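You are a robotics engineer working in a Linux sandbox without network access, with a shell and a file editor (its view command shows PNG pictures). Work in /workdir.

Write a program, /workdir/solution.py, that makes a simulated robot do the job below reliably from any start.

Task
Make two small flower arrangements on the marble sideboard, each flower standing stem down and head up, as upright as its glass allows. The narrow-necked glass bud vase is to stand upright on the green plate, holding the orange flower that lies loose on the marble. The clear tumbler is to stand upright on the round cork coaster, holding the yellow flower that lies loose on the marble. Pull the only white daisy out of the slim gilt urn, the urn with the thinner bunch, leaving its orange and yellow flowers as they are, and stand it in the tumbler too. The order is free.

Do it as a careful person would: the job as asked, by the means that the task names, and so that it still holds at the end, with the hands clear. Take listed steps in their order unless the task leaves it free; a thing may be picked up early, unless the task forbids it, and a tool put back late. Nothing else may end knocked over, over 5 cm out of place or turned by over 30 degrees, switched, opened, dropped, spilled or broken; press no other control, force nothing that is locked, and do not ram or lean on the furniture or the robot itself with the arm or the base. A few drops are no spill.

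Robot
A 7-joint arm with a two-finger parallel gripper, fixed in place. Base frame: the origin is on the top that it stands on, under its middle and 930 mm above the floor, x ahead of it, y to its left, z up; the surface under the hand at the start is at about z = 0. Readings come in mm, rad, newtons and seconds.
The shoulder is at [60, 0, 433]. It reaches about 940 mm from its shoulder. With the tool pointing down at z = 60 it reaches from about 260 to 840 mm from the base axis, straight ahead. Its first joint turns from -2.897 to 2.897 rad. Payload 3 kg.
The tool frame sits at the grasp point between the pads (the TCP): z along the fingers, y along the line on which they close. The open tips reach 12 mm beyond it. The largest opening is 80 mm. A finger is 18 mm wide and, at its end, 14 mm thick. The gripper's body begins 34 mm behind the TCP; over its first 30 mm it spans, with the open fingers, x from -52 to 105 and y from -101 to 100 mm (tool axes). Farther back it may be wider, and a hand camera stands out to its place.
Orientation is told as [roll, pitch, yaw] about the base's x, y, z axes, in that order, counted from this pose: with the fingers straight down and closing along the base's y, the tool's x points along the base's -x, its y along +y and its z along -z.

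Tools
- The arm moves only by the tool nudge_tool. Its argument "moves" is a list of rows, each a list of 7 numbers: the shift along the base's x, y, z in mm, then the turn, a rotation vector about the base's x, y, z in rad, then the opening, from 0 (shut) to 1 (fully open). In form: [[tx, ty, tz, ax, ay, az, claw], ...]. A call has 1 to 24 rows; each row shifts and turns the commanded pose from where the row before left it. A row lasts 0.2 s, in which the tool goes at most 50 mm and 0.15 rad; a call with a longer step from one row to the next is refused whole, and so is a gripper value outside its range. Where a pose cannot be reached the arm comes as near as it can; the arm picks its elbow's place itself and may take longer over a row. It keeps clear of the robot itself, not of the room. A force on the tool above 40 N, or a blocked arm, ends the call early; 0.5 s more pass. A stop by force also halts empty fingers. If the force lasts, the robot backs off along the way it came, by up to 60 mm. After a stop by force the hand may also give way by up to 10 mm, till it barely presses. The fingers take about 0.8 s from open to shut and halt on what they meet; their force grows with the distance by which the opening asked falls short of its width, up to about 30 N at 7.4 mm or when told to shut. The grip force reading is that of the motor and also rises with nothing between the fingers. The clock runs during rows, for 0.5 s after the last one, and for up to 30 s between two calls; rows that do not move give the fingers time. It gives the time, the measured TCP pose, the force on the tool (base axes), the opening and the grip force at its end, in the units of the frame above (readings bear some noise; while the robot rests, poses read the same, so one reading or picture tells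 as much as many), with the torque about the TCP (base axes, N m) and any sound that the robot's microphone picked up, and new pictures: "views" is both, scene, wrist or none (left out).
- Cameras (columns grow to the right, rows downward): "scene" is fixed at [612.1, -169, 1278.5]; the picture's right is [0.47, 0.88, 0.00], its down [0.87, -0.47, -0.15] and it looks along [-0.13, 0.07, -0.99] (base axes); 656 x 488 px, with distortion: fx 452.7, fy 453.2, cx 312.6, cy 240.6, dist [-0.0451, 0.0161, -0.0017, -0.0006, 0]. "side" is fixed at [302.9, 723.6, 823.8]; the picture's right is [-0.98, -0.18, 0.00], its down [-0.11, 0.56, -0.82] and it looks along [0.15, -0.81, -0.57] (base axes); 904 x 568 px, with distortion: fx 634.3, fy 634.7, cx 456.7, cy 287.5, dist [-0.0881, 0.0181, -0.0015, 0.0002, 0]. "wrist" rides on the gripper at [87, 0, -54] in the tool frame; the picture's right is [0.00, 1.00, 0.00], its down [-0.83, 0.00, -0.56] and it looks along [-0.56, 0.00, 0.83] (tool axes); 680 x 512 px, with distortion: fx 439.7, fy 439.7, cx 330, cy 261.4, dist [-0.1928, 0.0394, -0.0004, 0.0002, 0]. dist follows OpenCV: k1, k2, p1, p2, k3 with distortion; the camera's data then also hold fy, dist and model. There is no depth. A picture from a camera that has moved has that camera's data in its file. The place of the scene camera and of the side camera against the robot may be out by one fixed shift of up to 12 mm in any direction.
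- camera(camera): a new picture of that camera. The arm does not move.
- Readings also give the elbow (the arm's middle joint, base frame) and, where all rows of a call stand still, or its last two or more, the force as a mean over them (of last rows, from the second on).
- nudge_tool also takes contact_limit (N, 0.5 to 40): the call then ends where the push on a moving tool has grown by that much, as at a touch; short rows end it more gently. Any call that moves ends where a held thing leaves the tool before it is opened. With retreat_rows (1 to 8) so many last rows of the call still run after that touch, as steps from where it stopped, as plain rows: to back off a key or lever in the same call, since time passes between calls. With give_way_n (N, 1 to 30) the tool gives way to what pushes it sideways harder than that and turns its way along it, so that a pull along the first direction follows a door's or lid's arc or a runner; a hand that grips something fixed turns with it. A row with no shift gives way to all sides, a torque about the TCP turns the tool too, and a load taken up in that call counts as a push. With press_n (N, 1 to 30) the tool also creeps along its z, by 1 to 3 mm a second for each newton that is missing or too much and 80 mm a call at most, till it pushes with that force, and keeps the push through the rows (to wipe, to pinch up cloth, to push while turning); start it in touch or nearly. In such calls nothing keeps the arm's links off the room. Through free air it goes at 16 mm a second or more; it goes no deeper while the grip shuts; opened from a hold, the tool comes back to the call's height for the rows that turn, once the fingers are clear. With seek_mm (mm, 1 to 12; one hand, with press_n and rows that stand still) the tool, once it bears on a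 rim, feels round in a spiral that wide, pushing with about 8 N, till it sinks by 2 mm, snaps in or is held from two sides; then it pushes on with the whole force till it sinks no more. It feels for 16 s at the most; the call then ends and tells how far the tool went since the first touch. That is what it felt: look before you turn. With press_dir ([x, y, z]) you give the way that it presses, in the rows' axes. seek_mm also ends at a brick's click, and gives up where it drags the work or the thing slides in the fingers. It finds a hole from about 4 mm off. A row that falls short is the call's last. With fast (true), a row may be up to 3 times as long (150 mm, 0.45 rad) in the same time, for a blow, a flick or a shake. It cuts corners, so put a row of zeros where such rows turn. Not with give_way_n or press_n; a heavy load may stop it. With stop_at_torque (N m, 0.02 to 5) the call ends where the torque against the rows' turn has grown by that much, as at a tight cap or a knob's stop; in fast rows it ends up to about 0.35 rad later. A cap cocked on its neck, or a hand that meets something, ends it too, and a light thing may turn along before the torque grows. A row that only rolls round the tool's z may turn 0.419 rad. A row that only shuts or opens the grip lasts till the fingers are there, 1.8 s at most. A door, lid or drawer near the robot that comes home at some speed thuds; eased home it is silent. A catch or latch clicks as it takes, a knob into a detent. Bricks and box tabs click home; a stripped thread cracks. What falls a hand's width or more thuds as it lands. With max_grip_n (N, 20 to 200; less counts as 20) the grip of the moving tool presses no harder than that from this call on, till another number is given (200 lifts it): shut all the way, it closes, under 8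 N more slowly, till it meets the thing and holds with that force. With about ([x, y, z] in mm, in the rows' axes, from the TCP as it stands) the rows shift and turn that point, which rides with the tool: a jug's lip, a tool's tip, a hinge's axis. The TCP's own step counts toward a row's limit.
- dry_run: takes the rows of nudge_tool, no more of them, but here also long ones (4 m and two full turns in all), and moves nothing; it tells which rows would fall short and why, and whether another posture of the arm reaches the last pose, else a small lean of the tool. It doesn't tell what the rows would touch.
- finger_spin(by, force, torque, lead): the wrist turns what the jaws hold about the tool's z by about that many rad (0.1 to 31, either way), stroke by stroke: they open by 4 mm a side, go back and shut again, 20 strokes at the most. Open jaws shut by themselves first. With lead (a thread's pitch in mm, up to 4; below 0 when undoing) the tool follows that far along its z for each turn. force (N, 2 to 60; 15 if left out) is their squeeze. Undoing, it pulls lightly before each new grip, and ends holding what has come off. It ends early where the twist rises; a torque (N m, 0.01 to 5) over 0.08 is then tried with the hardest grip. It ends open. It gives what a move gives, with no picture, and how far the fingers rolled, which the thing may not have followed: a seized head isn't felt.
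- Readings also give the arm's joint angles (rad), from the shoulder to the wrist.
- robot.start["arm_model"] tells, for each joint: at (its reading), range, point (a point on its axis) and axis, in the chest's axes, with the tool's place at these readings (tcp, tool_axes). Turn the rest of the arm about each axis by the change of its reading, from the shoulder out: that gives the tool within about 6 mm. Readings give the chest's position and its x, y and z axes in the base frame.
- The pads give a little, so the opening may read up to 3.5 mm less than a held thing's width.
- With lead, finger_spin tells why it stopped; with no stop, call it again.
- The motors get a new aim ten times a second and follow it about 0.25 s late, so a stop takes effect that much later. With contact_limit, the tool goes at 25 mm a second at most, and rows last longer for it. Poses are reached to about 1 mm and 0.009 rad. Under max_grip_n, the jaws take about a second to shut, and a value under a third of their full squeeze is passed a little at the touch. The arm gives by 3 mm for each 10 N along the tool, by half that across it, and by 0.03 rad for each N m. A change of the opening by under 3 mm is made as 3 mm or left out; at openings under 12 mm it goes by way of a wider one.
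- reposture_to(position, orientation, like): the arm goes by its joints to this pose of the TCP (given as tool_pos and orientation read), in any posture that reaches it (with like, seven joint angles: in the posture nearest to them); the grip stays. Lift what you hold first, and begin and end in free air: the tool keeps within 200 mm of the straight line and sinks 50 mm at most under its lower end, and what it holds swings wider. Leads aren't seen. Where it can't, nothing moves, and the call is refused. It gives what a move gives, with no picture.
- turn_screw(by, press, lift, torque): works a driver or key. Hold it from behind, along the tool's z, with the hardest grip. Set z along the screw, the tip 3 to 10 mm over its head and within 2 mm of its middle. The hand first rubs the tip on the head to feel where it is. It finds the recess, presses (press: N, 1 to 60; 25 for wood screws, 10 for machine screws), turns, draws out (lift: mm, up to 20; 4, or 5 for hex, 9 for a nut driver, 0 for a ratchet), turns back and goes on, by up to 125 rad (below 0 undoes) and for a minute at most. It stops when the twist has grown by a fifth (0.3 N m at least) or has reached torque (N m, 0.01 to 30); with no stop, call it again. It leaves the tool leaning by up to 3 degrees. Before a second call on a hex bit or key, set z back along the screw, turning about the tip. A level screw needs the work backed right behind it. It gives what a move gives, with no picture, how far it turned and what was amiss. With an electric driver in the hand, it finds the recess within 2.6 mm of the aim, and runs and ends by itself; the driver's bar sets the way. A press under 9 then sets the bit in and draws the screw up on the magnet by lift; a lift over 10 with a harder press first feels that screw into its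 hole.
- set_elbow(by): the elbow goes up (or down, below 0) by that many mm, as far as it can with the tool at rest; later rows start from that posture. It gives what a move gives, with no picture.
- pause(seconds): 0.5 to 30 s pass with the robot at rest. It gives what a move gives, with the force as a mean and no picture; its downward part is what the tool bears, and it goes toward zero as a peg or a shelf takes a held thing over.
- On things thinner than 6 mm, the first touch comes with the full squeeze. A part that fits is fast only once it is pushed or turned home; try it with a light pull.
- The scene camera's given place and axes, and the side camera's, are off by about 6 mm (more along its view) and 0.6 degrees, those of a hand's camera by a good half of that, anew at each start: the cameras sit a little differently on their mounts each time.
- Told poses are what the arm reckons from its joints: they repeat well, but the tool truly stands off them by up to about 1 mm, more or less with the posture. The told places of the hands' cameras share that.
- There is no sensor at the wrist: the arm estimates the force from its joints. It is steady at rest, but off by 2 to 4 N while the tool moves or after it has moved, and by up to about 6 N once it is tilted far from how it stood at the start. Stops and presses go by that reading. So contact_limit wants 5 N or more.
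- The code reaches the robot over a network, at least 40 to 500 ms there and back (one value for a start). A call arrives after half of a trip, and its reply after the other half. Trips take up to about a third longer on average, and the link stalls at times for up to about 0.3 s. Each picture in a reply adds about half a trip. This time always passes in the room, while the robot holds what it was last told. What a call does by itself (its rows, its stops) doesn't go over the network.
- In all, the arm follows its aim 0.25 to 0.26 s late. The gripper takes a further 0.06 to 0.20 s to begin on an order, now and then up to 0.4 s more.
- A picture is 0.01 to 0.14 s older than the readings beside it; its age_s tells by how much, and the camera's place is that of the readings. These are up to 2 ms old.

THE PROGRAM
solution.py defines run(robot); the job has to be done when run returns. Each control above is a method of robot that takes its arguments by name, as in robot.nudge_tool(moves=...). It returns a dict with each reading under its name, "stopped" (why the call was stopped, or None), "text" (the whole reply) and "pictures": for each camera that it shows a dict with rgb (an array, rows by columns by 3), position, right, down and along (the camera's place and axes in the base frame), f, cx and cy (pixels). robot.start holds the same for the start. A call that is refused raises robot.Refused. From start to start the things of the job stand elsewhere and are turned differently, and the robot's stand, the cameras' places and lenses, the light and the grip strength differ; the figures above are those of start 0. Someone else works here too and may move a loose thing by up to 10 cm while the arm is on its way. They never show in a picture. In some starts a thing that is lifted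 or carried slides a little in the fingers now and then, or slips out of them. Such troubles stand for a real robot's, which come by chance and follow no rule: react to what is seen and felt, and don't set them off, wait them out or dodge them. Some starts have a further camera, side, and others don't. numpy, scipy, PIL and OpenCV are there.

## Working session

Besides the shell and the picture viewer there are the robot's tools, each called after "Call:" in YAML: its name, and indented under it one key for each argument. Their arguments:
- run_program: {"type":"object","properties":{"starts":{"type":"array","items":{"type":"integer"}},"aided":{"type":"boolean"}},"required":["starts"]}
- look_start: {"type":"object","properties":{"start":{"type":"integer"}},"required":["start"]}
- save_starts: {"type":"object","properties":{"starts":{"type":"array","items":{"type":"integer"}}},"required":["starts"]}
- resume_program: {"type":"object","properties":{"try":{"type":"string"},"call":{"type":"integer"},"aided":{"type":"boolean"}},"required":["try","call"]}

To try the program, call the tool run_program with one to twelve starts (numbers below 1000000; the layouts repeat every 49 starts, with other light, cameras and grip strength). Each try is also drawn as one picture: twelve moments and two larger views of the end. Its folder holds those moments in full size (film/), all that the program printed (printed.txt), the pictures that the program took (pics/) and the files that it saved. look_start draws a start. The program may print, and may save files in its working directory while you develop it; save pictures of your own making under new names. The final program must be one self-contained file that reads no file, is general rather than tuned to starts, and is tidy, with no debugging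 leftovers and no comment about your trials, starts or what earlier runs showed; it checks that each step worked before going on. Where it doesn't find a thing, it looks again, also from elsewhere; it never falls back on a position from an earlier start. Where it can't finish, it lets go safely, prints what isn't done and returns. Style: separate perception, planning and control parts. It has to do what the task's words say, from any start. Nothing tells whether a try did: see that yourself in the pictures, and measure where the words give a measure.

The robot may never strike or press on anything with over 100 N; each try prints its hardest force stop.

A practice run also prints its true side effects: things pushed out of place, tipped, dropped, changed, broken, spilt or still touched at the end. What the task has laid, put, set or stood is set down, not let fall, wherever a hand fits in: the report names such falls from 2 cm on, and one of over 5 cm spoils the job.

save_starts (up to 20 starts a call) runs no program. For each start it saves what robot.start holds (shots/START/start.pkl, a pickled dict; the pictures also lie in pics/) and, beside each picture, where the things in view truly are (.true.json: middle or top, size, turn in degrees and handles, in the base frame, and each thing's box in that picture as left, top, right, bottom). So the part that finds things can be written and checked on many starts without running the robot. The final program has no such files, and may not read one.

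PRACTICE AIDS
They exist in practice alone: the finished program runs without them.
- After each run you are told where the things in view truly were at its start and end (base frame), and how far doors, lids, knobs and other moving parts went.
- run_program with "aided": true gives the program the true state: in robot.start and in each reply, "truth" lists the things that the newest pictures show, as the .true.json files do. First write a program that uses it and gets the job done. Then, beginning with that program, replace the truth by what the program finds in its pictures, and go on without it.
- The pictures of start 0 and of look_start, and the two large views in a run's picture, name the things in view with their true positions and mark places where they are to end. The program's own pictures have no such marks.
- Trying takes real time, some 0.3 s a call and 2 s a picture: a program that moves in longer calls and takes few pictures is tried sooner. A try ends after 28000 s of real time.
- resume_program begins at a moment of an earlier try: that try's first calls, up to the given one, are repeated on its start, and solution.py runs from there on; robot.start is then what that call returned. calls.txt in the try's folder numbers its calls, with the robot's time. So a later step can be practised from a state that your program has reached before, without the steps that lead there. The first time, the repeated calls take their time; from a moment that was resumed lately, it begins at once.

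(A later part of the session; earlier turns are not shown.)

Call:
run_program:
  starts: [0,3,4,7,8,9]
  aided: true

```text
start 0: the program ran to its end; ended at 656 s after 335 calls; force stops 0; side effects: none; picture: runs/027_start0/film.png
truly, at the start (base frame, mm): spare silk marigold middle [480.0, 34.0, 13.0], turned 180.0 degrees; bud vase top [465.0, -167.0, 12.0], turned -162.0 degrees; bud vase middle [465.0, -167.0, 75.0], turned -162.0 degrees; side plate top [643.0, 84.0, 6.0], turned -171.0 degrees; tumbler middle [896.0, -172.0, 46.0], turned -65.0 degrees; coaster top [660.0, -156.0, 6.0], turned -75.0 degrees; silk daisy middle [238.0, -185.0, 319.0], turned -180.0 degrees; tumbler top [896.0, -172.0, 12.0], turned -65.0 degrees; spare silk marigold middle [360.0, 34.0, 13.0], turned 180.0 degrees; silk marigold middle [277.0, -307.0, 288.0], turned 180.0 degrees; silk marigold middle [331.0, -282.0, 285.0], turned 180.0 degrees; silk marigold middle [353.0, -243.0, 282.0], turned -180.0 degrees; silk marigold middle [218.0, -284.0, 283.0], turned -180.0 degrees; silk marigold middle [343.0, -176.0, 288.0], turned 180.0 degrees; silk marigold middle [192.0, -252.0, 281.0], turned 180.0 degrees; silk marigold middle [320.0, -301.0, 250.0], turned 180.0 degrees
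truly, at the end (base frame, mm): spare silk marigold middle [643.0, 86.0, 133.0], turned 42.0 degrees; bud vase top [644.0, 84.0, 18.0], turned -162.0 degrees; bud vase middle [644.0, 84.0, 81.0], turned -162.0 degrees; side plate top [643.0, 84.0, 6.0], turned -171.0 degrees; tumbler middle [655.0, -153.0, 52.0], turned -94.0 degrees; coaster top [660.0, -154.0, 6.0], turned -74.0 degrees; silk daisy middle [776.0, -146.0, 51.0], turned 126.0 degrees; tumbler top [655.0, -153.0, 18.0], turned -94.0 degrees; spare silk marigold middle [619.0, -153.0, 132.0], turned 42.0 degrees; silk marigold middle [323.0, -142.0, 289.0], turned -180.0 degrees; silk marigold middle [343.0, -176.0, 288.0], turned 180.0 degrees; silk marigold middle [250.0, -128.0, 278.0], turned 180.0 degrees; silk marigold middle [195.0, -183.0, 287.0], turned -180.0 degrees; silk marigold middle [353.0, -243.0, 282.0], turned -180.0 degrees; silk marigold middle [276.0, -130.0, 251.0], turned 180.0 degrees; silk marigold middle [331.0, -282.0, 285.0], turned 180.0 degrees
truly, parts that move: drawer key turns from 0 (shut) to 90 (open) degrees: -0 at the start, -0 to -0 on the way, -0 at the end; silver drawer slides from 0 (shut) to 400 (open) mm: 0 at the start, 0 to 0 on the way, 0 at the end; silver drawer ring turns from 0 (shut) to 120 (open) degrees: 0 at the start, 0 to 0 on the way, 0 at the end

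start 3: the program ran to its end; ended at 1002 s after 497 calls; force stops 0; side effects: none; picture: runs/027_start3/film.png
truly, at the start (base frame, mm): spare silk marigold middle [380.0, -16.0, 13.0], turned 180.0 degrees; bud vase middle [331.0, -206.0, 75.0], turned 82.0 degrees; side plate top [704.0, 35.0, 6.0], turned -15.0 degrees; tumbler middle [846.0, -238.0, 46.0], turned 128.0 degrees; coaster top [474.0, -234.0, 6.0], turned -150.0 degrees; silk daisy middle [138.0, -235.0, 319.0], turned -180.0 degrees; tumbler top [846.0, -238.0, 12.0], turned 128.0 degrees; spare silk marigold middle [260.0, -16.0, 13.0], turned 180.0 degrees; silk marigold middle [243.0, -226.0, 288.0], turned 180.0 degrees; silk marigold middle [223.0, -192.0, 289.0], turned -180.0 degrees; silk marigold middle [253.0, -293.0, 282.0], turned -180.0 degrees; silk marigold middle [250.0, -216.0, 251.0], turned 180.0 degrees; silk marigold middle [253.0, -261.0, 251.0], turned -180.0 degrees; silk marigold middle [150.0, -178.0, 278.0], turned 180.0 degrees; silk marigold middle [231.0, -332.0, 285.0], turned 180.0 degrees; silk marigold middle [176.0, -180.0, 251.0], turned 180.0 degrees
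truly, at the end (base frame, mm): spare silk marigold middle [705.0, 36.0, 133.0], turned 43.0 degrees; bud vase top [703.0, 34.0, 18.0], turned 132.0 degrees; bud vase middle [703.0, 34.0, 81.0], turned 132.0 degrees; side plate top [704.0, 35.0, 6.0], turned -15.0 degrees; tumbler middle [469.0, -225.0, 52.0], turned 55.0 degrees; coaster top [472.0, -232.0, 6.0], turned -150.0 degrees; silk daisy middle [464.0, -113.0, 58.0], turned -48.0 degrees; tumbler top [469.0, -225.0, 18.0], turned 55.0 degrees; spare silk marigold middle [464.0, -266.0, 107.0], turned 5.0 degrees; silk marigold middle [223.0, -192.0, 289.0], turned -180.0 degrees; silk marigold middle [243.0, -226.0, 288.0], turned 180.0 degrees; silk marigold middle [150.0, -178.0, 278.0], turned 180.0 degrees; silk marigold middle [253.0, -293.0, 282.0], turned -180.0 degrees
truly, parts that move: drawer key turns from 0 (shut) to 90 (open) degrees: -0 at the start, -0 to -0 on the way, -0 at the end; silver drawer slides from 0 (shut) to 400 (open) mm: 0 at the start, 0 to 0 on the way, 0 at the end; silver drawer ring turns from 0 (shut) to 120 (open) degrees: 0 at the start, 0 to 0 on the way, 0 at the end

start 4: the program ran to its end; ended at 988 s after 507 calls; force stops 0; side effects: none; picture: runs/027_start4/film.png
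truly, at the start (base frame, mm): spare silk marigold middle [380.0, -16.0, 13.0], turned 180.0 degrees; bud vase top [341.0, -200.0, 12.0], turned 145.0 degrees; bud vase middle [341.0, -200.0, 75.0], turned 145.0 degrees; side plate top [629.0, 14.0, 6.0], turned 80.0 degrees; tumbler middle [851.0, -24.0, 46.0], turned -92.0 degrees; coaster top [820.0, -184.0, 6.0], turned 4.0 degrees; silk daisy middle [138.0, -235.0, 319.0], turned -180.0 degrees; tumbler top [851.0, -24.0, 12.0], turned -92.0 degrees; spare silk marigold middle [260.0, -16.0, 13.0], turned 180.0 degrees; silk marigold middle [223.0, -192.0, 289.0], turned -180.0 degrees; silk marigold middle [243.0, -226.0, 288.0], turned 180.0 degrees; silk marigold middle [250.0, -216.0, 251.0], turned 180.0 degrees; silk marigold middle [253.0, -293.0, 282.0], turned -180.0 degrees; silk marigold middle [150.0, -178.0, 278.0], turned 180.0 degrees; silk marigold middle [253.0, -261.0, 251.0], turned -180.0 degrees; silk marigold middle [176.0, -180.0, 251.0], turned 180.0 degrees
truly, at the end (base frame, mm): spare silk marigold middle [629.0, 13.0, 133.0], turned 20.0 degrees; bud vase top [631.0, 15.0, 18.0], turned 34.0 degrees; bud vase middle [631.0, 15.0, 81.0], turned 34.0 degrees; side plate top [629.0, 14.0, 6.0], turned 80.0 degrees; tumbler middle [818.0, -185.0, 52.0], turned -91.0 degrees; coaster top [819.0, -184.0, 6.0], turned 4.0 degrees; silk daisy middle [557.0, -273.0, 1.0], turned 61.0 degrees; tumbler top [818.0, -185.0, 18.0], turned -91.0 degrees; spare silk marigold middle [809.0, -219.0, 132.0], turned 113.0 degrees; silk marigold middle [223.0, -192.0, 289.0], turned -180.0 degrees; silk marigold middle [243.0, -226.0, 288.0], turned 180.0 degrees; silk marigold middle [150.0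, -178.0, 278.0], turned 180.0 degrees; silk marigold middle [253.0, -293.0, 282.0], turned -180.0 degrees
truly, parts that move: drawer key turns from 0 (shut) to 90 (open) degrees: -0 at the start, -0 to -0 on the way, -0 at the end; silver drawer slides from 0 (shut) to 400 (open) mm: 0 at the start, 0 to 0 on the way, 0 at the end; silver drawer ring turns from 0 (shut) to 120 (open) degrees: 0 at the start, 0 to 0 on the way, 0 at the end

start 7: the program ran to its end; ended at 588 s after 316 calls; force stops 0; side effects: none; picture: runs/027_start7/film.png
truly, at the start (base frame, mm): spare silk marigold middle [328.0, -351.0, 13.0], turned 135.0 degrees; bud vase top [176.0, -457.0, 12.0], turned 62.0 degrees; bud vase middle [176.0, -457.0, 75.0], turned 62.0 degrees; side plate top [603.0, -508.0, 6.0], turned -127.0 degrees; tumbler middle [503.0, -714.0, 46.0], turned 149.0 degrees; coaster top [331.0, -618.0, 6.0], turned -98.0 degrees; silk daisy middle [3.0, -335.0, 319.0], turned 135.0 degrees; tumbler top [503.0, -714.0, 12.0], turned 149.0 degrees; spare silk marigold middle [243.0, -266.0, 13.0], turned 135.0 degrees; silk marigold middle [92.0, -364.0, 289.0], turned 135.0 degrees; silk marigold middle [83.0, -402.0, 288.0], turned 135.0 degrees; silk marigold middle [51.0, -303.0, 278.0], turned 135.0 degrees; silk marigold middle [43.0, -456.0, 282.0], turned 135.0 degrees; silk marigold middle [95.0, -401.0, 251.0], turned 135.0 degrees; silk marigold middle [69.0, -322.0, 251.0], turned 135.0 degrees; silk marigold middle [65.0, -434.0, 251.0], turned 135.0 degrees
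truly, at the end (base frame, mm): spare silk marigold middle [601.0, -511.0, 133.0], turned 5.0 degrees; bud vase top [603.0, -509.0, 18.0], turned 113.0 degrees; bud vase middle [603.0, -509.0, 81.0], turned 113.0 degrees; side plate top [603.0, -508.0, 6.0], turned -127.0 degrees; tumbler middle [335.0, -608.0, 52.0], turned 149.0 degrees; coaster top [332.0, -617.0, 6.0], turned -98.0 degrees; silk daisy middle [535.0, -683.0, 10.0], turned 10.0 degrees; tumbler top [335.0, -608.0, 18.0], turned 149.0 degrees; spare silk marigold middle [352.0, -577.0, 132.0], turned -27.0 degrees; silk marigold middle [92.0, -364.0, 289.0], turned 135.0 degrees; silk marigold middle [51.0, -303.0, 278.0], turned 135.0 degrees; silk marigold middle [83.0, -402.0, 288.0], turned 135.0 degrees; silk marigold middle [-26.0, -303.0, 287.0], turned 135.0 degrees; silk marigold middle [69.0, -322.0, 251.0], turned 135.0 degrees; silk marigold middle [43.0, -456.0, 282.0], turned 135.0 degrees
truly, parts that move: drawer key turns from 0 (shut) to 90 (open) degrees: -0 at the start, -0 to -0 on the way, -0 at the end; silver drawer slides from 0 (shut) to 400 (open) mm: 0 at the start, 0 to 0 on the way, 0 at the end; silver drawer ring turns from 0 (shut) to 120 (open) degrees: 0 at the start, 0 to 0 on the way, 0 at the end; candle drawer ring turns from 0 (shut) to 120 (open) degrees: 0 at the start, 0 to 0 on the way, 0 at the end

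start 8: the program ran to its end; ended at 480 s after 214 calls; force stops 0; side effects: none; picture: runs/027_start8/film.png
truly, at the start (base frame, mm): spare silk marigold middle [430.0, -16.0, 13.0], turned 180.0 degrees; bud vase top [472.0, -219.0, 12.0], turned -27.0 degrees; bud vase middle [472.0, -219.0, 75.0], turned -27.0 degrees; side plate top [792.0, 7.0, 6.0], turned 19.0 degrees; tumbler middle [891.0, -203.0, 46.0], turned -79.0 degrees; coaster top [697.0, -196.0, 6.0], turned 103.0 degrees; silk daisy middle [188.0, -235.0, 319.0], turned -180.0 degrees; spare silk marigold middle [310.0, -16.0, 13.0], turned 180.0 degrees; silk marigold middle [293.0, -226.0, 288.0], turned 180.0 degrees; silk marigold middle [303.0, -293.0, 282.0], turned -180.0 degrees; silk marigold middle [281.0, -332.0, 285.0], turned 180.0 degrees; silk marigold middle [273.0, -192.0, 289.0], turned -180.0 degrees; silk marigold middle [227.0, -357.0, 288.0], turned 180.0 degrees; silk marigold middle [303.0, -261.0, 251.0], turned -180.0 degrees; silk marigold middle [299.0, -319.0, 254.0], turned -180.0 degrees; silk marigold middle [168.0, -334.0, 283.0], turned -180.0 degrees
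truly, at the end (base frame, mm): spare silk marigold middle [795.0, 6.0, 133.0], turned 46.0 degrees; bud vase top [793.0, 6.0, 18.0], turned -107.0 degrees; bud vase middle [793.0, 6.0, 81.0], turned -107.0 degrees; side plate top [792.0, 7.0, 6.0], turned 19.0 degrees; tumbler middle [696.0, -191.0, 52.0], turned -102.0 degrees; coaster top [696.0, -195.0, 6.0], turned 103.0 degrees; silk daisy middle [697.0, -177.0, 156.0], turned -66.0 degrees; tumbler top [696.0, -191.0, 18.0], turned -102.0 degrees; spare silk marigold middle [661.0, -200.0, 132.0], turned 56.0 degrees; silk marigold middle [273.0, -192.0, 289.0], turned -180.0 degrees; silk marigold middle [293.0, -226.0, 288.0], turned 180.0 degrees; silk marigold middle [200.0, -178.0, 278.0], turned 180.0 degrees; silk marigold middle [303.0, -293.0, 282.0], turned -180.0 degrees
truly, parts that move: drawer key turns from 0 (shut) to 90 (open) degrees: -0 at the start, -0 to -0 on the way, -0 at the end; silver drawer slides from 0 (shut) to 400 (open) mm: 0 at the start, 0 to 0 on the way, 0 at the end; silver drawer ring turns from 0 (shut) to 120 (open) degrees: 0 at the start, 0 to 0 on the way, 0 at the end; candle drawer ring turns from 0 (shut) to 120 (open) degrees: 0 at the start, 0 to 0 on the way, 0 at the end

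start 9: the program ran to its end; ended at 443 s after 203 calls; force stops 0; side effects: none; picture: runs/027_start9/film.png
truly, at the start (base frame, mm): spare silk marigold middle [328.0, -351.0, 13.0], turned 135.0 degrees; bud vase top [149.0, -462.0, 12.0], turned 144.0 degrees; bud vase middle [149.0, -462.0, 75.0], turned 144.0 degrees; side plate top [523.0, -445.0, 6.0], turned -76.0 degrees; tumbler middle [598.0, -676.0, 46.0], turned 84.0 degrees; coaster top [361.0, -597.0, 6.0], turned -134.0 degrees; silk daisy middle [3.0, -335.0, 319.0], turned 135.0 degrees; tumbler top [598.0, -676.0, 12.0], turned 84.0 degrees; spare silk marigold middle [243.0, -266.0, 13.0], turned 135.0 degrees; silk marigold middle [92.0, -364.0, 289.0], turned 135.0 degrees; silk marigold middle [51.0, -303.0, 278.0], turned 135.0 degrees; silk marigold middle [83.0, -402.0, 288.0], turned 135.0 degrees; silk marigold middle [69.0, -322.0, 251.0], turned 135.0 degrees
truly, at the end (base frame, mm): spare silk marigold middle [520.0, -446.0, 133.0], turned 1.0 degrees; bud vase top [523.0, -445.0, 18.0], turned -162.0 degrees; bud vase middle [523.0, -445.0, 81.0], turned -162.0 degrees; side plate top [523.0, -445.0, 6.0], turned -76.0 degrees; tumbler middle [360.0, -595.0, 52.0], turned 107.0 degrees; coaster top [361.0, -597.0, 6.0], turned -134.0 degrees; silk daisy middle [373.0, -588.0, 156.0], turned -127.0 degrees; tumbler top [360.0, -595.0, 18.0], turned 107.0 degrees; spare silk marigold middle [328.0, -579.0, 132.0], turned 15.0 degrees; silk marigold middle [92.0, -364.0, 289.0], turned 135.0 degrees; silk marigold middle [51.0, -303.0, 278.0], turned 135.0 degrees; silk marigold middle [83.0, -402.0, 288.0], turned 135.0 degrees; silk marigold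 middle [-26.0, -303.0, 287.0], turned 135.0 degrees; silk marigold middle [69.0, -322.0, 251.0], turned 135.0 degrees; silk marigold middle [43.0, -456.0, 282.0], turned 135.0 degrees
truly, parts that move: crystal drop turns from -50 (shut) to 50 (open) degrees: 0 at the start, 0 to 0 on the way, 0 at the end; drawer key turns from 0 (shut) to 90 (open) degrees: -0 at the start, -0 to -0 on the way, -0 at the end; silver drawer slides from 0 (shut) to 400 (open) mm: 0 at the start, 0 to 0 on the way, 0 at the end; silver drawer ring turns from 0 (shut) to 120 (open) degrees: 0 at the start, 0 to 0 on the way, 0 at the end
```

```bash
cd /workdir && cat brief.sh; cat x/devwrap.py | head -120; for s in 0 3 4 7 8 9; do echo == $s; cat runs/027_start$s/printed.txt | cut -c1-150 | uniq -c | head -20; done
```

```text
#!/bin/sh
# the steps, setbacks and key figures of runs
for r in "$@"; do echo "== $r"; grep -v -E '^   \[|spot .* True|lies_still True|shows_flower True|true in hand' $r/dev.txt | sed -e 's/ mount .*//' -e 's/stopped in row.*as was asked.*/contact/' -e 's/  */ /g' | cut -c1-150; done


# ---- development logging ----
import pickle, sys, time, traceback
np.set_printoptions(precision=1,suppress=True,linewidth=220)
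_out=open('dev.txt','w'); _log=[]; _true={}; _J=[None]
def print(*a):
    _out.write(' '.join(str(x) for x in a)+'\n'); _out.flush()
def _t(): return _J[0].arm.reading['time_s']
def _truth(r):
    t=r.get('truth') if hasattr(r,'get') else None
    return [] if t is None else t['things'] if isinstance(t,dict) else t
_KEEP=('bud vase','tumbler','side plate','coaster','silk daisy','spare silk marigold')
_pic=Arm.picture
def _picture(self,camera):
    p=_pic(self,camera); f=sys._getframe(2); names=[]
    while f and f.f_code.co_name not in('_attempt','run'): names.append(f.f_code.co_name); f=f.f_back
    names=[n for n in names if n not in('attempt','wrapped')]
    if _J[0] is None: _J[0]=sys._getframe(1).f_locals['self']
    j=_J[0]; th=[t for t in _truth(self.reading) if t['name'] in _KEEP]
    _log.append(dict(label=f'{len(_log)} '+'<'.join(names[:2]),camera=camera,pose=self.pose,opening=self.opening,joints=self.joints,things=th,t=_t(),
        held=j.layout.held and j.layout.held.name,flower=None if j.flower is None else j.flower.frame,mount=j.observer.mount.error.copy(),
        marble=j.layout.marble and (j.layout.marble.outward,j.layout.marble.front),urns={k.name:v for k,v in j.layout.urns.items()},places={k.name:v for k,v in j.layout.places.items()},flowers={k.name:v.frame for k,v in j.layout.flowers.items()}))
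    print(f'   [{_log[-1]["label"]}] t {_t():.0f} open {self.opening}')
    for t in th:
        if t['name'] in _KEEP[:4] and ('centre' in t or t['name'] in _KEEP[2:4]):
            c=np.array(t.get('centre',t.get('top')),float); old=_true.get(t['name']); _true[t['name']]=c
            if j.layout.held and j.layout.held.name==t['name']: print('      true in hand',to_local(self.pose,c),'tilt',t.get('tilt'))
            elif old is not None and level_gap(old,c)>2.5: print('      CHANGED',t['name'],old,'->',c,t.get('tilt'))
    return p
Arm.picture=_picture
def _wrap(cls,name,show):
    f=getattr(cls,name)
    def wrapped(self,*a,**k):
        r=f(self,*a,**k); show(self,r,*a,**k); return r
    setattr(cls,name,wrapped)
_N={VASE:'bud vase',TUMBLER:'tumbler',PLATE:'side plate',COASTER:'coaster'}
def _deg(f): return round(np.degrees(angle_between(f.axis,UP)),1)
def _near(p):
    th=[t for t in _log[-1]['things'] if 'silk' in t['name'] and 'centre' in t]
    if not th: return ''
    t=min(th,key=lambda t:norm(t['centre']-p)); return f"true tilt {t.get('tilt')} off {p-t['centre']}"
_wrap(Observer,'spot',lambda s,r,thing,view,reach=0: print('      spot',thing.name,r,s.layout.places[thing],'err',(s.layout.places[thing]-_true[_N[thing]])[:2] if _N[thing] in _true else ''))
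_wrap(Observer,'lies_still',lambda s,r,*a: print('      lies_still',r))
_wrap(Observer,'shows_flower',lambda s,r,*a: print('      shows_flower',r))
_wrap(FlowerSearch,'best',lambda s,r,*a: print('      match',s.kind.name,s.holder and s.holder.name,len(s.views),f'{r[1]:.2f} {r[2]:.2f}',*(() if r[0] is None else ('tilt',_deg(r[0]),'tip',r[0].tip-(s.layout.floor_of(s.holder)[0] if s.holder else 0),_near(r[0].at(114.5)) if r[2]>.2 else ''))))
_wrap(HeadTracker,'follow',lambda s,r,*a: print('      track',s.slide*[1,1,57.3,57.3,100],f'{r[1]:.2f} tilt',_deg(r[0].moved(_J[0].arm.pose)),_near(r[0].moved(_J[0].arm.pose).at(114.5))))
_wrap(Arm,'touch',lambda s,r,*a: print('      touch',r,'short',round(norm(a[0][:3,3]-s.pose[:3,3]),1),s.reading['stopped'],s.reading['ft_force']))
_wrap(Looker,'begin',lambda s,r,m,what: (m.cost>2.5 or np.abs(s.arm.joints-m.joints).max()>.15) and print('      begin',what,f'cost {m.cost:.1f} posture off {np.abs(s.arm.joints-m.joints).max():.2f}'))
_att=Job.attempt
def _attempt(self,method,thing):
    print(f'{method.__name__} {getattr(thing,"name","")} t {_t():.0f} cpu {time.process_time():.0f} mount {self.observer.mount.error*[1,1,1,57,57,57]}')
    _att(self,method,thing)
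Job.attempt=_attempt
def run(robot):
    j=Job(robot)
    try: j.run()
    except Exception: print(traceback.format_exc())
    finally: print('END t',_t()); pickle.dump(_log,open('log.pkl','wb'))
== 0
== 3
== 4
== 7
== 8
== 9
```

```bash
cd /workdir && ./brief.sh runs/027_start0 | grep -v "^ match\|^ begin" | cut -c1-130 | head -120
```

```text
== runs/027_start0
search t 1 cpu 1
 spot green plate False [644.8 76.1 0. ] err [ 1.8 -7.9]
 spot bud vase False [ 467.1 -174.4 0. ] err [ 2.1 -7.4]
 spot tumbler False [ 900.9 -179.2 0. ] err [ 4.9 -7.2]
pick_glass bud vase t 15 cpu 5
place_glass bud vase t 49 cpu 5
 touch True short 14.2 contact
pick_glass tumbler t 64 cpu 6
place_glass tumbler t 90 cpu 6
 touch True short 14.6 contact
inspect tumbler t 103 cpu 7
pick_flower white daisy t 116 cpu 7
insert_flower white daisy t 151 cpu 9
 track [0. 0. 0. 0. 0.] 0.13 tilt 1.6 true tilt 2 off [ 21.8 -19.8 -20.1]
 track [0. 0. 0. 0. 0.] 0.15 tilt 54.5 true tilt 54 off [34. 0.2 11.7]
 track [0. 0. 0. 0. 0.] 0.17 tilt 9.2 true tilt 9 off [ 13.9 21.5 -24.7]
 track [0. 0. 0. 0. 0.] 0.16 tilt 9.7 true tilt 10 off [ 13.3 21.2 -25.5]
 track [0. 0. 0. 0. 0.] 0.15 tilt 9.7 true tilt 10 off [ 13.6 21.5 -25.1]
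 touch True short 13.5 contact
 CHANGED tumbler [ 659. -158. 52.] -> [ 660. -153. 52.] 1
 track [0. 0. 0. 0. 0.] 0.16 tilt 9.2 true tilt 9 off [ 13.2 21. -25.1]
inspect tumbler t 192 cpu 12
pick_flower yellow flower t 204 cpu 13
insert_flower yellow flower t 232 cpu 14
 track [0. 0. 0. 0. 0.] 0.59 tilt 84.5 true tilt 84 off [-0.1 -0.7 0.5]
 track [0. 0. 0. 0. 0.] 0.38 tilt 90.2 true tilt 90 off [ 1. -0.4 0.8]
 track [ 0.2 0. 0.1 -0. 0.8] 0.39 tilt 9.8 true tilt 10 off [ 0.1 1. -1. ]
 track [0.2 0. 0. 0. 1.7] 0.41 tilt 9.8 true tilt 10 off [-0.6 0.5 -1. ]
 track [ 0.2 -0. 0.1 0. 2.4] 0.41 tilt 3.0 true tilt 3 off [-0.8 0.1 -0.8]
 touch True short 12.5 contact
 CHANGED tumbler [ 660. -154. 52.] -> [ 657. -154. 52.] 0
 track [ 0. 0. 0. 0.1 -0.3] 0.41 tilt 2.7 true tilt 3 off [-0.3 0.7 -0.7]
inspect tumbler t 287 cpu 18
pick_flower white daisy t 299 cpu 19
insert_flower white daisy t 328 cpu 21
 track [0. 0. 0. 0. 0.] 0.50 tilt 40.2 true tilt 39 off [-14. -33.2 2.4]
 track [0. 0. 0. 0. 0.] 0.43 tilt 63.0 true tilt 63 off [ -7.6 -32.8 15. ]
 track [0. 0. 0. 0. 0.] 0.30 tilt 9.4 true tilt 10 off [ 17. 19.6 -26.7]
 track [0. 0. 0. 0. 0.] 0.30 tilt 9.5 true tilt 10 off [ 17.3 20.1 -26.2]
 track [0. 0. 0. 0. 0.] 0.28 tilt 9.5 true tilt 10 off [ 17.2 20.2 -26.2]
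 touch True short 11.7 contact
 CHANGED tumbler [ 657. -154. 52.] -> [ 659. -152. 52.] 1
 track [-0. -0. 0.4 -0. -0.4] 0.29 tilt 9.7 true tilt 10 off [ 16.8 19.6 -26.2]
inspect tumbler t 367 cpu 22
pick_flower yellow flower t 379 cpu 23
insert_flower yellow flower t 419 cpu 26
 track [0. 0. 0. 0. 0.] 0.60 tilt 40.1 true tilt 40 off [-0.2 -0.3 -0.4]
 track [0. 0. 0. 0. 0.] 0.44 tilt 69.2 true tilt 69 off [1. 0.6 0.3]
 track [ 0.1 -0. -0.1 -0. 0.7] 0.39 tilt 9.7 true tilt 10 off [-0.2 0.3 -1. ]
 track [ 0.1 0. -0. 0. 1.1] 0.37 tilt 9.9 true tilt 10 off [-0. 0.2 -0.4]
 track [ 0.1 0.1 0. 0. -0. ] 0.39 tilt 2.7 true tilt 3 off [ 0. 0.7 -0.5]
 touch True short 12.1 contact
 CHANGED tumbler [ 659. -153. 52.] -> [ 655. -153. 52.] 0
 track [ 0.1 0.1 0.1 0.1 -1.8] 0.38 tilt 2.8 true tilt 3 off [ 0.1 0.1 -0.7]
inspect tumbler t 473 cpu 30
Setback: not seen in the tumbler: white daisy.
search t 496 cpu 34
inspect tumbler t 513 cpu 35
Setback: not seen in the tumbler: white daisy.
search t 542 cpu 38
inspect bud vase t 556 cpu 40
pick_flower orange flower t 569 cpu 40
insert_flower orange flower t 595 cpu 42
 track [0. 0. 0. 0. 0.] 0.60 tilt 85.1 true tilt 85 off [-0. 0. 0.2]
 track [0. 0. 0. 0. 0.] 0.42 tilt 95.7 true tilt 96 off [ 0.3 0.5 -0.1]
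 track [-0. -0.1 -0.1 0. 1.7] 0.46 tilt 0.1 true tilt 0 off [-0.6 0.7 -0.9]
 track [ 0. -0.1 -0. -0. -0.2] 0.46 tilt 0.1 true tilt 0 off [ 0.1 0.8 -0.7]
 track [-0. -0.1 -0.1 0. 0.4] 0.45 tilt 0.1 true tilt 0 off [-0.3 0.7 -0.8]
 touch True short 13.2 contact
 track [ 0. -0.1 -0.1 0. 0.8] 0.46 tilt 0.1 true tilt 0 off [ 0.1 1. -0.6]
inspect bud vase t 636 cpu 44
go_to_lookout t 646 cpu 45
Not done: the white daisy does not stand upright in the tumbler.
END t 656.1
```

```bash
cd /workdir && cat tl.py; for s in 3 4 7 8 9; do echo == $s; grep -E "^[a-zA-Z]" runs/027_start$s/dev.txt | sed 's/ cpu.*//' | cut -c1-90 | tr '\n' ';'; echo; done
```

```text
import sys
from ds import *
def line(e):
    T=[t for t in e['things'] if t['name']=='tumbler' and 'centre' in t]
    c=np.array(T[0]['centre']) if T else None
    ref=e['places'].get('tumbler')
    out=f"{e['label'][:26]:26s} t{e['t']:.0f} "+(f"glass {c[:2]-ref[:2]} {T[0].get('tilt')}" if T and ref is not None else '')
    for t in e['things']:
        if 'silk' in t['name'] and 'centre' in t and ref is not None and B.level_gap(np.array(t['centre']),ref)<130 and t['centre'][2]>60:
            d=np.array(t['centre'])-(c if T else ref)
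            out+=f" | {t['name'][-5:]} r {np.hypot(*d[:2]):.0f} az {np.degrees(B.bearing(d)):.0f} z {t['centre'][2]:.0f} tilt {t.get('tilt')} turn {t.get('turn',t.get('yaw'))}"
    return out
if __name__=='__main__':
    r=sys.argv[1]; t0,t1=map(float,sys.argv[2:4])
    for e in lg.read(r):
        if t0<=e['t']<=t1: print(line(e))
== 3
search  t 1;pick_glass bud vase t 14;place_glass bud vase t 46;pick_glass tumbler t 62;place_glass tumbler t 93;inspect tumbler t 108;pick_flower white daisy t 118;insert_flower white daisy t 151;inspect tumbler t 193;pick_flower yellow flower t 206;insert_flower yellow flower t 232;inspect tumbler t 285;Setback: not seen in the tumbler: yellow flower.;search  t 313;inspect tumbler t 325;pick_flower white daisy t 338;insert_flower white daisy t 369;inspect tumbler t 408;Setback: not seen in the tumbler: white daisy.;search  t 432;inspect tumbler t 441;pick_flower white daisy t 454;insert_flower white daisy t 488;inspect tumbler t 525;pick_flower yellow flower t 538;insert_flower yellow flower t 559;inspect tumbler t 608;pick_flower white daisy t 618;insert_flower white daisy t 653;inspect tumbler t 696;pick_flower yellow flower t 710;Setback: no way was found to take the yellow flower.;pick_flower yellow flower t 728;Setback: no way was found to take the yellow flower.;pick_flower yellow flower t 739;Setback: no way was found to take the yellow flower.;pick_flower yellow flower t 749;Setback: no way was found to take the yellow flower.;pick_flower yellow flower t 760;Setback: no way was found to take the yellow flower.;pick_flower yellow flower t 770;Setback: no way was found to take the yellow flower.;pick_flower yellow flower t 780;Setback: no way was found to take the yellow flower.;inspect bud vase t 791;pick_flower orange flower t 803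;insert_flower orange flower t 830;inspect tumbler t 868;Setback: not seen in the tumbler: white daisy.;search  t 891;inspect tumbler t 913;pick_flower white daisy t 928;Setback: the fingers missed the white daisy.;inspect tumbler t 961;pick_flower white daisy t 973;Setback: no way was found to take the white daisy.;inspect bud vase t 983;go_to_lookout  t 997;Not done: the white daisy does not stand upright in the tumbler; the yellow flower does no;END t 1002.1;
== 4
search  t 1;pick_glass bud vase t 29;place_glass bud vase t 60;pick_glass tumbler t 77;place_glass tumbler t 102;inspect tumbler t 116;pick_flower white daisy t 130;insert_flower white daisy t 168;inspect tumbler t 216;pick_flower yellow flower t 226;insert_flower yellow flower t 256;inspect tumbler t 325;pick_flower white daisy t 342;insert_flower white daisy t 376;Setback: no way was found to the tumbler.;insert_flower white daisy t 384;Setback: no way was found to the tumbler.;insert_flower white daisy t 397;Setback: no way was found to the tumbler.;lay_flower_down white daisy t 413;inspect tumbler t 428;pick_flower white daisy t 439;insert_flower white daisy t 470;Setback: no way was found to the tumbler.;insert_flower white daisy t 483;Setback: no way was found to the tumbler.;insert_flower white daisy t 498;Setback: no way was found to the tumbler.;lay_flower_down white daisy t 512;inspect tumbler t 528;pick_flower white daisy t 541;insert_flower white daisy t 571;Setback: no way was found to the tumbler.;insert_flower white daisy t 587;Setback: no way was found to the tumbler.;insert_flower white daisy t 602;Setback: no way was found to the tumbler.;lay_flower_down white daisy t 614;inspect tumbler t 637;pick_flower white daisy t 649;insert_flower white daisy t 681;Setback: no way was found to the tumbler.;insert_flower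 white daisy t 696;Setback: no way was found to the tumbler.;insert_flower white daisy t 713;Setback: no way was found to the tumbler.;lay_flower_down white daisy t 725;inspect tumbler t 746;pick_flower white daisy t 760;insert_flower white daisy t 800;Setback: no way was found to the tumbler.;insert_flower white daisy t 814;Setback: no way was found to the tumbler.;insert_flower white daisy t 829;Setback: no way was found to the tumbler.;lay_flower_down white daisy t 843;inspect tumbler t 861;inspect bud vase t 872;pick_flower orange flower t 884;insert_flower orange flower t 910;inspect tumbler t 951;inspect bud vase t 967;go_to_lookout  t 978;Not done: the white daisy does not stand upright in the tumbler.;END t 987.6;
== 7
search  t 1;pick_glass bud vase t 12;place_glass bud vase t 42;pick_glass tumbler t 58;place_glass tumbler t 80;inspect tumbler t 93;pick_flower white daisy t 104;insert_flower white daisy t 139;inspect tumbler t 182;Setback: not seen in the tumbler: white daisy.;search  t 207;inspect tumbler t 222;pick_flower white daisy t 236;Setback: the white daisy is not where it was.;search  t 264;pick_flower white daisy t 277;Setback: the white daisy is not where it was.;search  t 302;pick_flower white daisy t 313;Setback: the white daisy is not where it was.;search  t 337;pick_flower white daisy t 349;Setback: the white daisy is not where it was.;search  t 373;pick_flower white daisy t 384;Setback: the white daisy has moved.;pick_flower yellow flower t 404;insert_flower yellow flower t 424;inspect tumbler t 471;inspect bud vase t 482;pick_flower orange flower t 492;insert_flower orange flower t 512;inspect tumbler t 552;inspect bud vase t 565;go_to_lookout  t 580;Not done: the white daisy does not stand upright in the tumbler.;END t 587.8;
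== 8
search  t 1;pick_glass bud vase t 15;place_glass bud vase t 55;pick_glass tumbler t 72;place_glass tumbler t 107;inspect tumbler t 122;pick_flower white daisy t 135;insert_flower white daisy t 176;inspect tumbler t 230;pick_flower yellow flower t 244;insert_flower yellow flower t 275;inspect tumbler t 330;inspect bud vase t 346;pick_flower orange flower t 357;insert_flower orange flower t 383;inspect bud vase t 443;inspect tumbler t 457;go_to_lookout  t 468;Both arrangements are made.;END t 480.0;
== 9
search  t 1;pick_glass bud vase t 19;place_glass bud vase t 54;pick_glass tumbler t 70;place_glass tumbler t 107;inspect tumbler t 122;pick_flower white daisy t 134;insert_flower white daisy t 167;inspect tumbler t 216;pick_flower yellow flower t 231;insert_flower yellow flower t 257;inspect tumbler t 312;inspect bud vase t 324;pick_flower orange flower t 336;insert_flower orange flower t 362;inspect bud vase t 411;inspect tumbler t 424;go_to_lookout  t 436;Both arrangements are made.;END t 442.7;
```

```bash
cd /workdir && python tl.py runs/027_start0 165 480 | cut -c1-170 | sed 's/ turn [-0-9.A-Za-z]*//g'
```

```text
26 follow_flower<approach_ t168 glass [ 0.3 -0.4] 0 | daisy r 9 az 69 z 259 tilt 9
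27 follow_flower<steer     t174 glass [ 0.3 -0.4] 0 | daisy r 9 az 69 z 170 tilt 10
28 follow_flower<steer     t176 glass [ 0.3 -0.4] 0 | daisy r 11 az 68 z 160 tilt 10
29 follow_flower<seat_flow t182 glass [1.3 4.6] 1 | daisy r 15 az 58 z 155 tilt 9
30 look<locate             t197 glass [1.3 3.6] 0 | daisy r 17 az 62 z 156 tilt 13
31 look<locate             t204 glass [ 1.  -0.4] 0 | daisy r 17 az 62 z 156 tilt 13
32 look<study              t214 glass [0.5 0.1] 0 | daisy r 17 az 62 z 156 tilt 13
33 pick_flower             t221 glass [0.5 0.1] 0 | daisy r 17 az 62 z 156 tilt 13
34 pick_flower             t228 glass [0.5 0.1] 0 | daisy r 17 az 62 z 156 tilt 13
35 follow_flower<approach_ t233 glass [0.5 0.1] 0 | daisy r 17 az 62 z 156 tilt 13
36 look<locate             t241 glass [0.5 0.1] 0 | daisy r 17 az 62 z 156 tilt 13 | igold r 92 az -83 z 367 tilt 90
37 follow_flower<approach_ t242 glass [ 0.8 -0. ] 0 | daisy r 17 az 62 z 156 tilt 13 | igold r 92 az -83 z 367 tilt 90
38 follow_flower<approach_ t260 glass [ 0.8 -0. ] 0 | daisy r 17 az 62 z 156 tilt 13 | igold r 35 az -178 z 237 tilt 10
39 follow_flower<steer     t267 glass [ 0.8 -0. ] 0 | daisy r 17 az 62 z 156 tilt 13 | igold r 34 az -178 z 147 tilt 10
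40 follow_flower<steer     t271 glass [ 0.8 -0. ] 0 | daisy r 17 az 62 z 156 tilt 13 | igold r 33 az 180 z 137 tilt 3
41 follow_flower<seat_flow t276 glass [-2.2 -0. ] 0 | daisy r 78 az 66 z 104 tilt 40 | igold r 36 az 180 z 131 tilt 3
42 look<locate             t292 glass [-2.2 -0. ] 0 | daisy r 78 az 66 z 104 tilt 40 | igold r 35 az 180 z 132 tilt 3
43 look<locate             t299 glass [ 1.  -0.7] 0 | daisy r 78 az 66 z 104 tilt 40 | igold r 35 az 180 z 132 tilt 3
44 look<study              t305 glass [ 1.  -0.2] 0 | daisy r 78 az 66 z 104 tilt 40 | igold r 35 az 180 z 132 tilt 3
45 look<study              t311 glass [ 1.  -0.2] 0 | daisy r 78 az 66 z 104 tilt 40 | igold r 35 az 180 z 132 tilt 3
46 pick_flower             t316 glass [ 1.  -0.2] 0 | daisy r 78 az 66 z 104 tilt 40 | igold r 35 az 180 z 132 tilt 3
47 pick_flower             t324 glass [ 1.  -0.2] 0 | daisy r 78 az 66 z 104 tilt 39 | igold r 35 az -178 z 132 tilt 3
48 follow_flower<approach_ t329 glass [ 1.  -0.2] 0 | daisy r 92 az 65 z 206 tilt 39 | igold r 35 az -178 z 132 tilt 3
49 look<locate             t332 glass [ 1.  -0.2] 0 | daisy r 49 az -82 z 334 tilt 63 | igold r 35 az -178 z 132 tilt 3
50 follow_flower<approach_ t334 glass [ 0.2 -0.4] 0 | daisy r 49 az -82 z 334 tilt 63 | igold r 35 az -178 z 132 tilt 3
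51 follow_flower<approach_ t341 glass [ 0.2 -0.4] 0 | daisy r 10 az 90 z 261 tilt 10 | igold r 35 az -178 z 132 tilt 3
52 follow_flower<steer     t348 glass [ 0.2 -0.4] 0 | daisy r 9 az 96 z 171 tilt 10 | igold r 35 az -178 z 132 tilt 3
53 follow_flower<steer     t350 glass [ 0.2 -0.4] 0 | daisy r 12 az 85 z 161 tilt 10 | igold r 35 az -178 z 132 tilt 3
54 follow_flower<seat_flow t356 glass [2.2 1.6] 1 | daisy r 16 az 79 z 154 tilt 10 | igold r 45 az 111 z 110 tilt 42
55 look<locate             t371 glass [2.2 0.6] 0 | daisy r 16 az 76 z 156 tilt 11 | igold r 43 az 114 z 108 tilt 40
56 look<locate             t379 glass [ 1.6 -0.7] 0 | daisy r 16 az 76 z 156 tilt 11 | igold r 43 az 114 z 108 tilt 40
57 look<study              t385 glass [ 1.  -0.3] 0 | daisy r 16 az 76 z 156 tilt 11 | igold r 43 az 114 z 108 tilt 40
58 look<study              t392 glass [ 1.  -0.3] 0 | daisy r 16 az 76 z 156 tilt 11 | igold r 43 az 114 z 108 tilt 40
59 pick_flower             t408 glass [ 1.  -0.3] 0 | daisy r 16 az 76 z 156 tilt 11 | igold r 43 az 114 z 108 tilt 40
60 pick_flower             t415 glass [ 1.  -0.3] 0 | daisy r 16 az 72 z 156 tilt 11 | igold r 43 az 114 z 108 tilt 40
61 follow_flower<approach_ t420 glass [ 1.  -0.3] 0 | daisy r 16 az 72 z 156 tilt 11 | igold r 55 az 112 z 208 tilt 40
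62 look<locate             t430 glass [ 1.  -0.3] 0 | daisy r 16 az 72 z 156 tilt 11
63 follow_flower<approach_ t431 glass [ 1.2 -1. ] 0 | daisy r 16 az 72 z 156 tilt 11
64 follow_flower<approach_ t446 glass [ 1.2 -1. ] 0 | daisy r 16 az 72 z 156 tilt 11 | igold r 35 az 180 z 236 tilt 10
65 follow_flower<steer     t452 glass [ 1.2 -1. ] 0 | daisy r 16 az 72 z 156 tilt 11 | igold r 35 az 178 z 146 tilt 10
66 follow_flower<steer     t456 glass [ 1.2 -1. ] 0 | daisy r 16 az 72 z 156 tilt 11 | igold r 34 az 180 z 137 tilt 3
67 follow_flower<seat_flow t462 glass [-2.8 -1. ] 0 | igold r 37 az 178 z 131 tilt 3
68 look<locate             t478 glass [-2.8 -1. ] 0 | igold r 36 az 180 z 132 tilt 3
```

View /workdir/runs/027_start0/film.png

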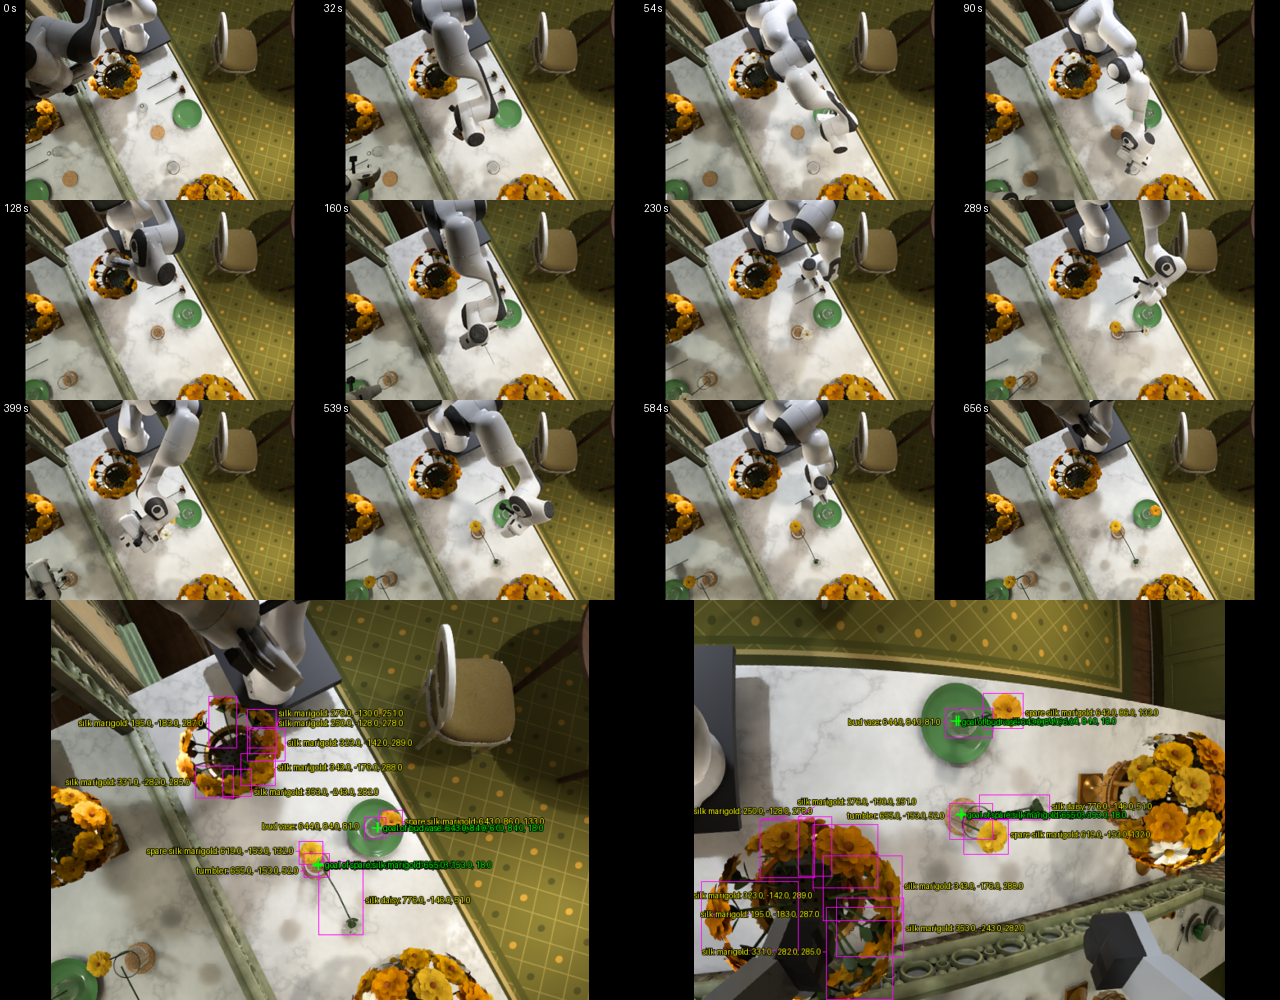

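```bash
cd /workdir && ls -la x/ runs | head -40 | cut -c20-; cat x/feel.py | head -40; grep -n -i "loose\|cradle\|ease" src_024/50_job.py src_024/36_moves.py x/*.py | cut -c1-190 | head -20
```

```text
 agent 4096 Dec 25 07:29 .
 agent 4096 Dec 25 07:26 ..
 agent 4096 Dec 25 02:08 004_start0
 agent 4096 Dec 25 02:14 005_start0
 agent 4096 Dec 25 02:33 006_start0
 agent 4096 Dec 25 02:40 007_start0
 agent 4096 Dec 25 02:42 008_start0
 agent 4096 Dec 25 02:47 009_start0
 agent 4096 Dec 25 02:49 010_start0
 agent 4096 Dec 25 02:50 011_start0
 agent 4096 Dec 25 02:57 012_start0
 agent 4096 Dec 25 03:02 013_start0
 agent 4096 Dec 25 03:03 014_start0
 agent 4096 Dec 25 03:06 015_start0
 agent 4096 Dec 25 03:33 016_start1
 agent 4096 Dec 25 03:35 016_start2
 agent 4096 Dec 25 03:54 017_start1
 agent 4096 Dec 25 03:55 017_start2
 agent 4096 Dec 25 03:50 017_start3
 agent 4096 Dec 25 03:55 017_start4
 agent 4096 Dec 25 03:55 017_start5
 agent 4096 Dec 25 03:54 017_start6
 agent 4096 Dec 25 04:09 018_start0
 agent 4096 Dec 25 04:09 018_start10
 agent 4096 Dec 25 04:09 018_start13
 agent 4096 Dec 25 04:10 018_start14
 agent 4096 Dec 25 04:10 018_start17
 agent 4096 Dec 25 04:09 018_start21
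 agent 4096 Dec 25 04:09 018_start26
 agent 4096 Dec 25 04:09 018_start34
 agent 4096 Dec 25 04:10 018_start42
 agent 4096 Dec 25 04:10 018_start45
 agent 4096 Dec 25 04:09 018_start52
 agent 4096 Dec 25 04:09 018_start7
 agent 4096 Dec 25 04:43 019_start1
 agent 4096 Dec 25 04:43 019_start10
 agent 4096 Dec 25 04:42 019_start13
 agent 4096 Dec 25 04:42 019_start14

_pr=print
def say(*a): _pr('#',*a)
def setup(j,kind):
    for _ in range(12):
        L=j.layout
        if L.held is kind: return
        if not L.held and not j.observer.missing:
            if not L.is_done(TUMBLER): j.attempt(j.pick_glass,TUMBLER)
            elif TUMBLER not in j.inspected: j.attempt(j.inspect,TUMBLER)
            else: j.attempt(j.pick_flower,kind)
        else: j.attempt(*j.next_step())
def run(robot):
    j=Job(robot); arm=j.arm; R=[]
    try:
        setup(j,YELLOW); stance=j.approach_glass(YELLOW); j.steer(stance,1)
        out=stance.out; side=np.cross(UP,out); M=np.array([out,side,UP])
        def pose_for(r,tilt):
            floor=j.layout.places[TUMBLER]+UP*16
            f=Flower.pointing(YELLOW,floor+out*r,unit(UP+out*np.tan(np.radians(tilt))),stance.flower.frame[:3,0])
            return f.frame@np.linalg.inv(j.flower.frame)
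        def rec(tag):
            r=arm.reading; f=j.flower.moved(arm.pose); c=j.layout.places[TUMBLER]
            R.append((tag,(f.tip-c)@out,(f.at(75)-c)@out,M@r['ft_force'],M@r['moment'],r['stopped']))
        def glass():
            j.view('scene'); d=M@(_true['tumbler']-j.layout.places[TUMBLER]); say('glass',d,[t.get('tilt') for t in _log[-1]['things'] if t['name']=='tumbler']); return d
        say('fing',np.degrees(wrap(bearing(arm.pose[:3,2])-bearing(out))))
        for tag,r0,tilt,n in (('tip',22,0,26),('rim',16,9,24)):
            arm.move([pose_for(r0,tilt)],3.0); glass()
            for k in range(n):
                arm.send([[*(out*0.5),0,0,0]]); rec(tag)
            glass()
            for k in range(12):
                arm.send([[*(-out*0.5),0,0,0]]); rec(tag+'back')
            d=glass(); j.layout.places[TUMBLER]=j.layout.places[TUMBLER]+at_height(d@M,0)
        for tq in (0.03,0.06,0.12):
            for tag,r0,tilt,ang in (('tip',22,3,0.0025),('rim',14,10,0.004)):
                arm.move([pose_for(r0,tilt)],3.0); rec('from')
                arm.send([[0,0,0,*(-side*ang)]]*6); rec('pre')
                arm.send([[0,0,0,*(-side*ang)]]*22,stop_at_torque=tq); rec(f'turn{tag}{tq}'); say(tag,tq,R[-1][1:3],R[-1][-1]); d=glass()
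```

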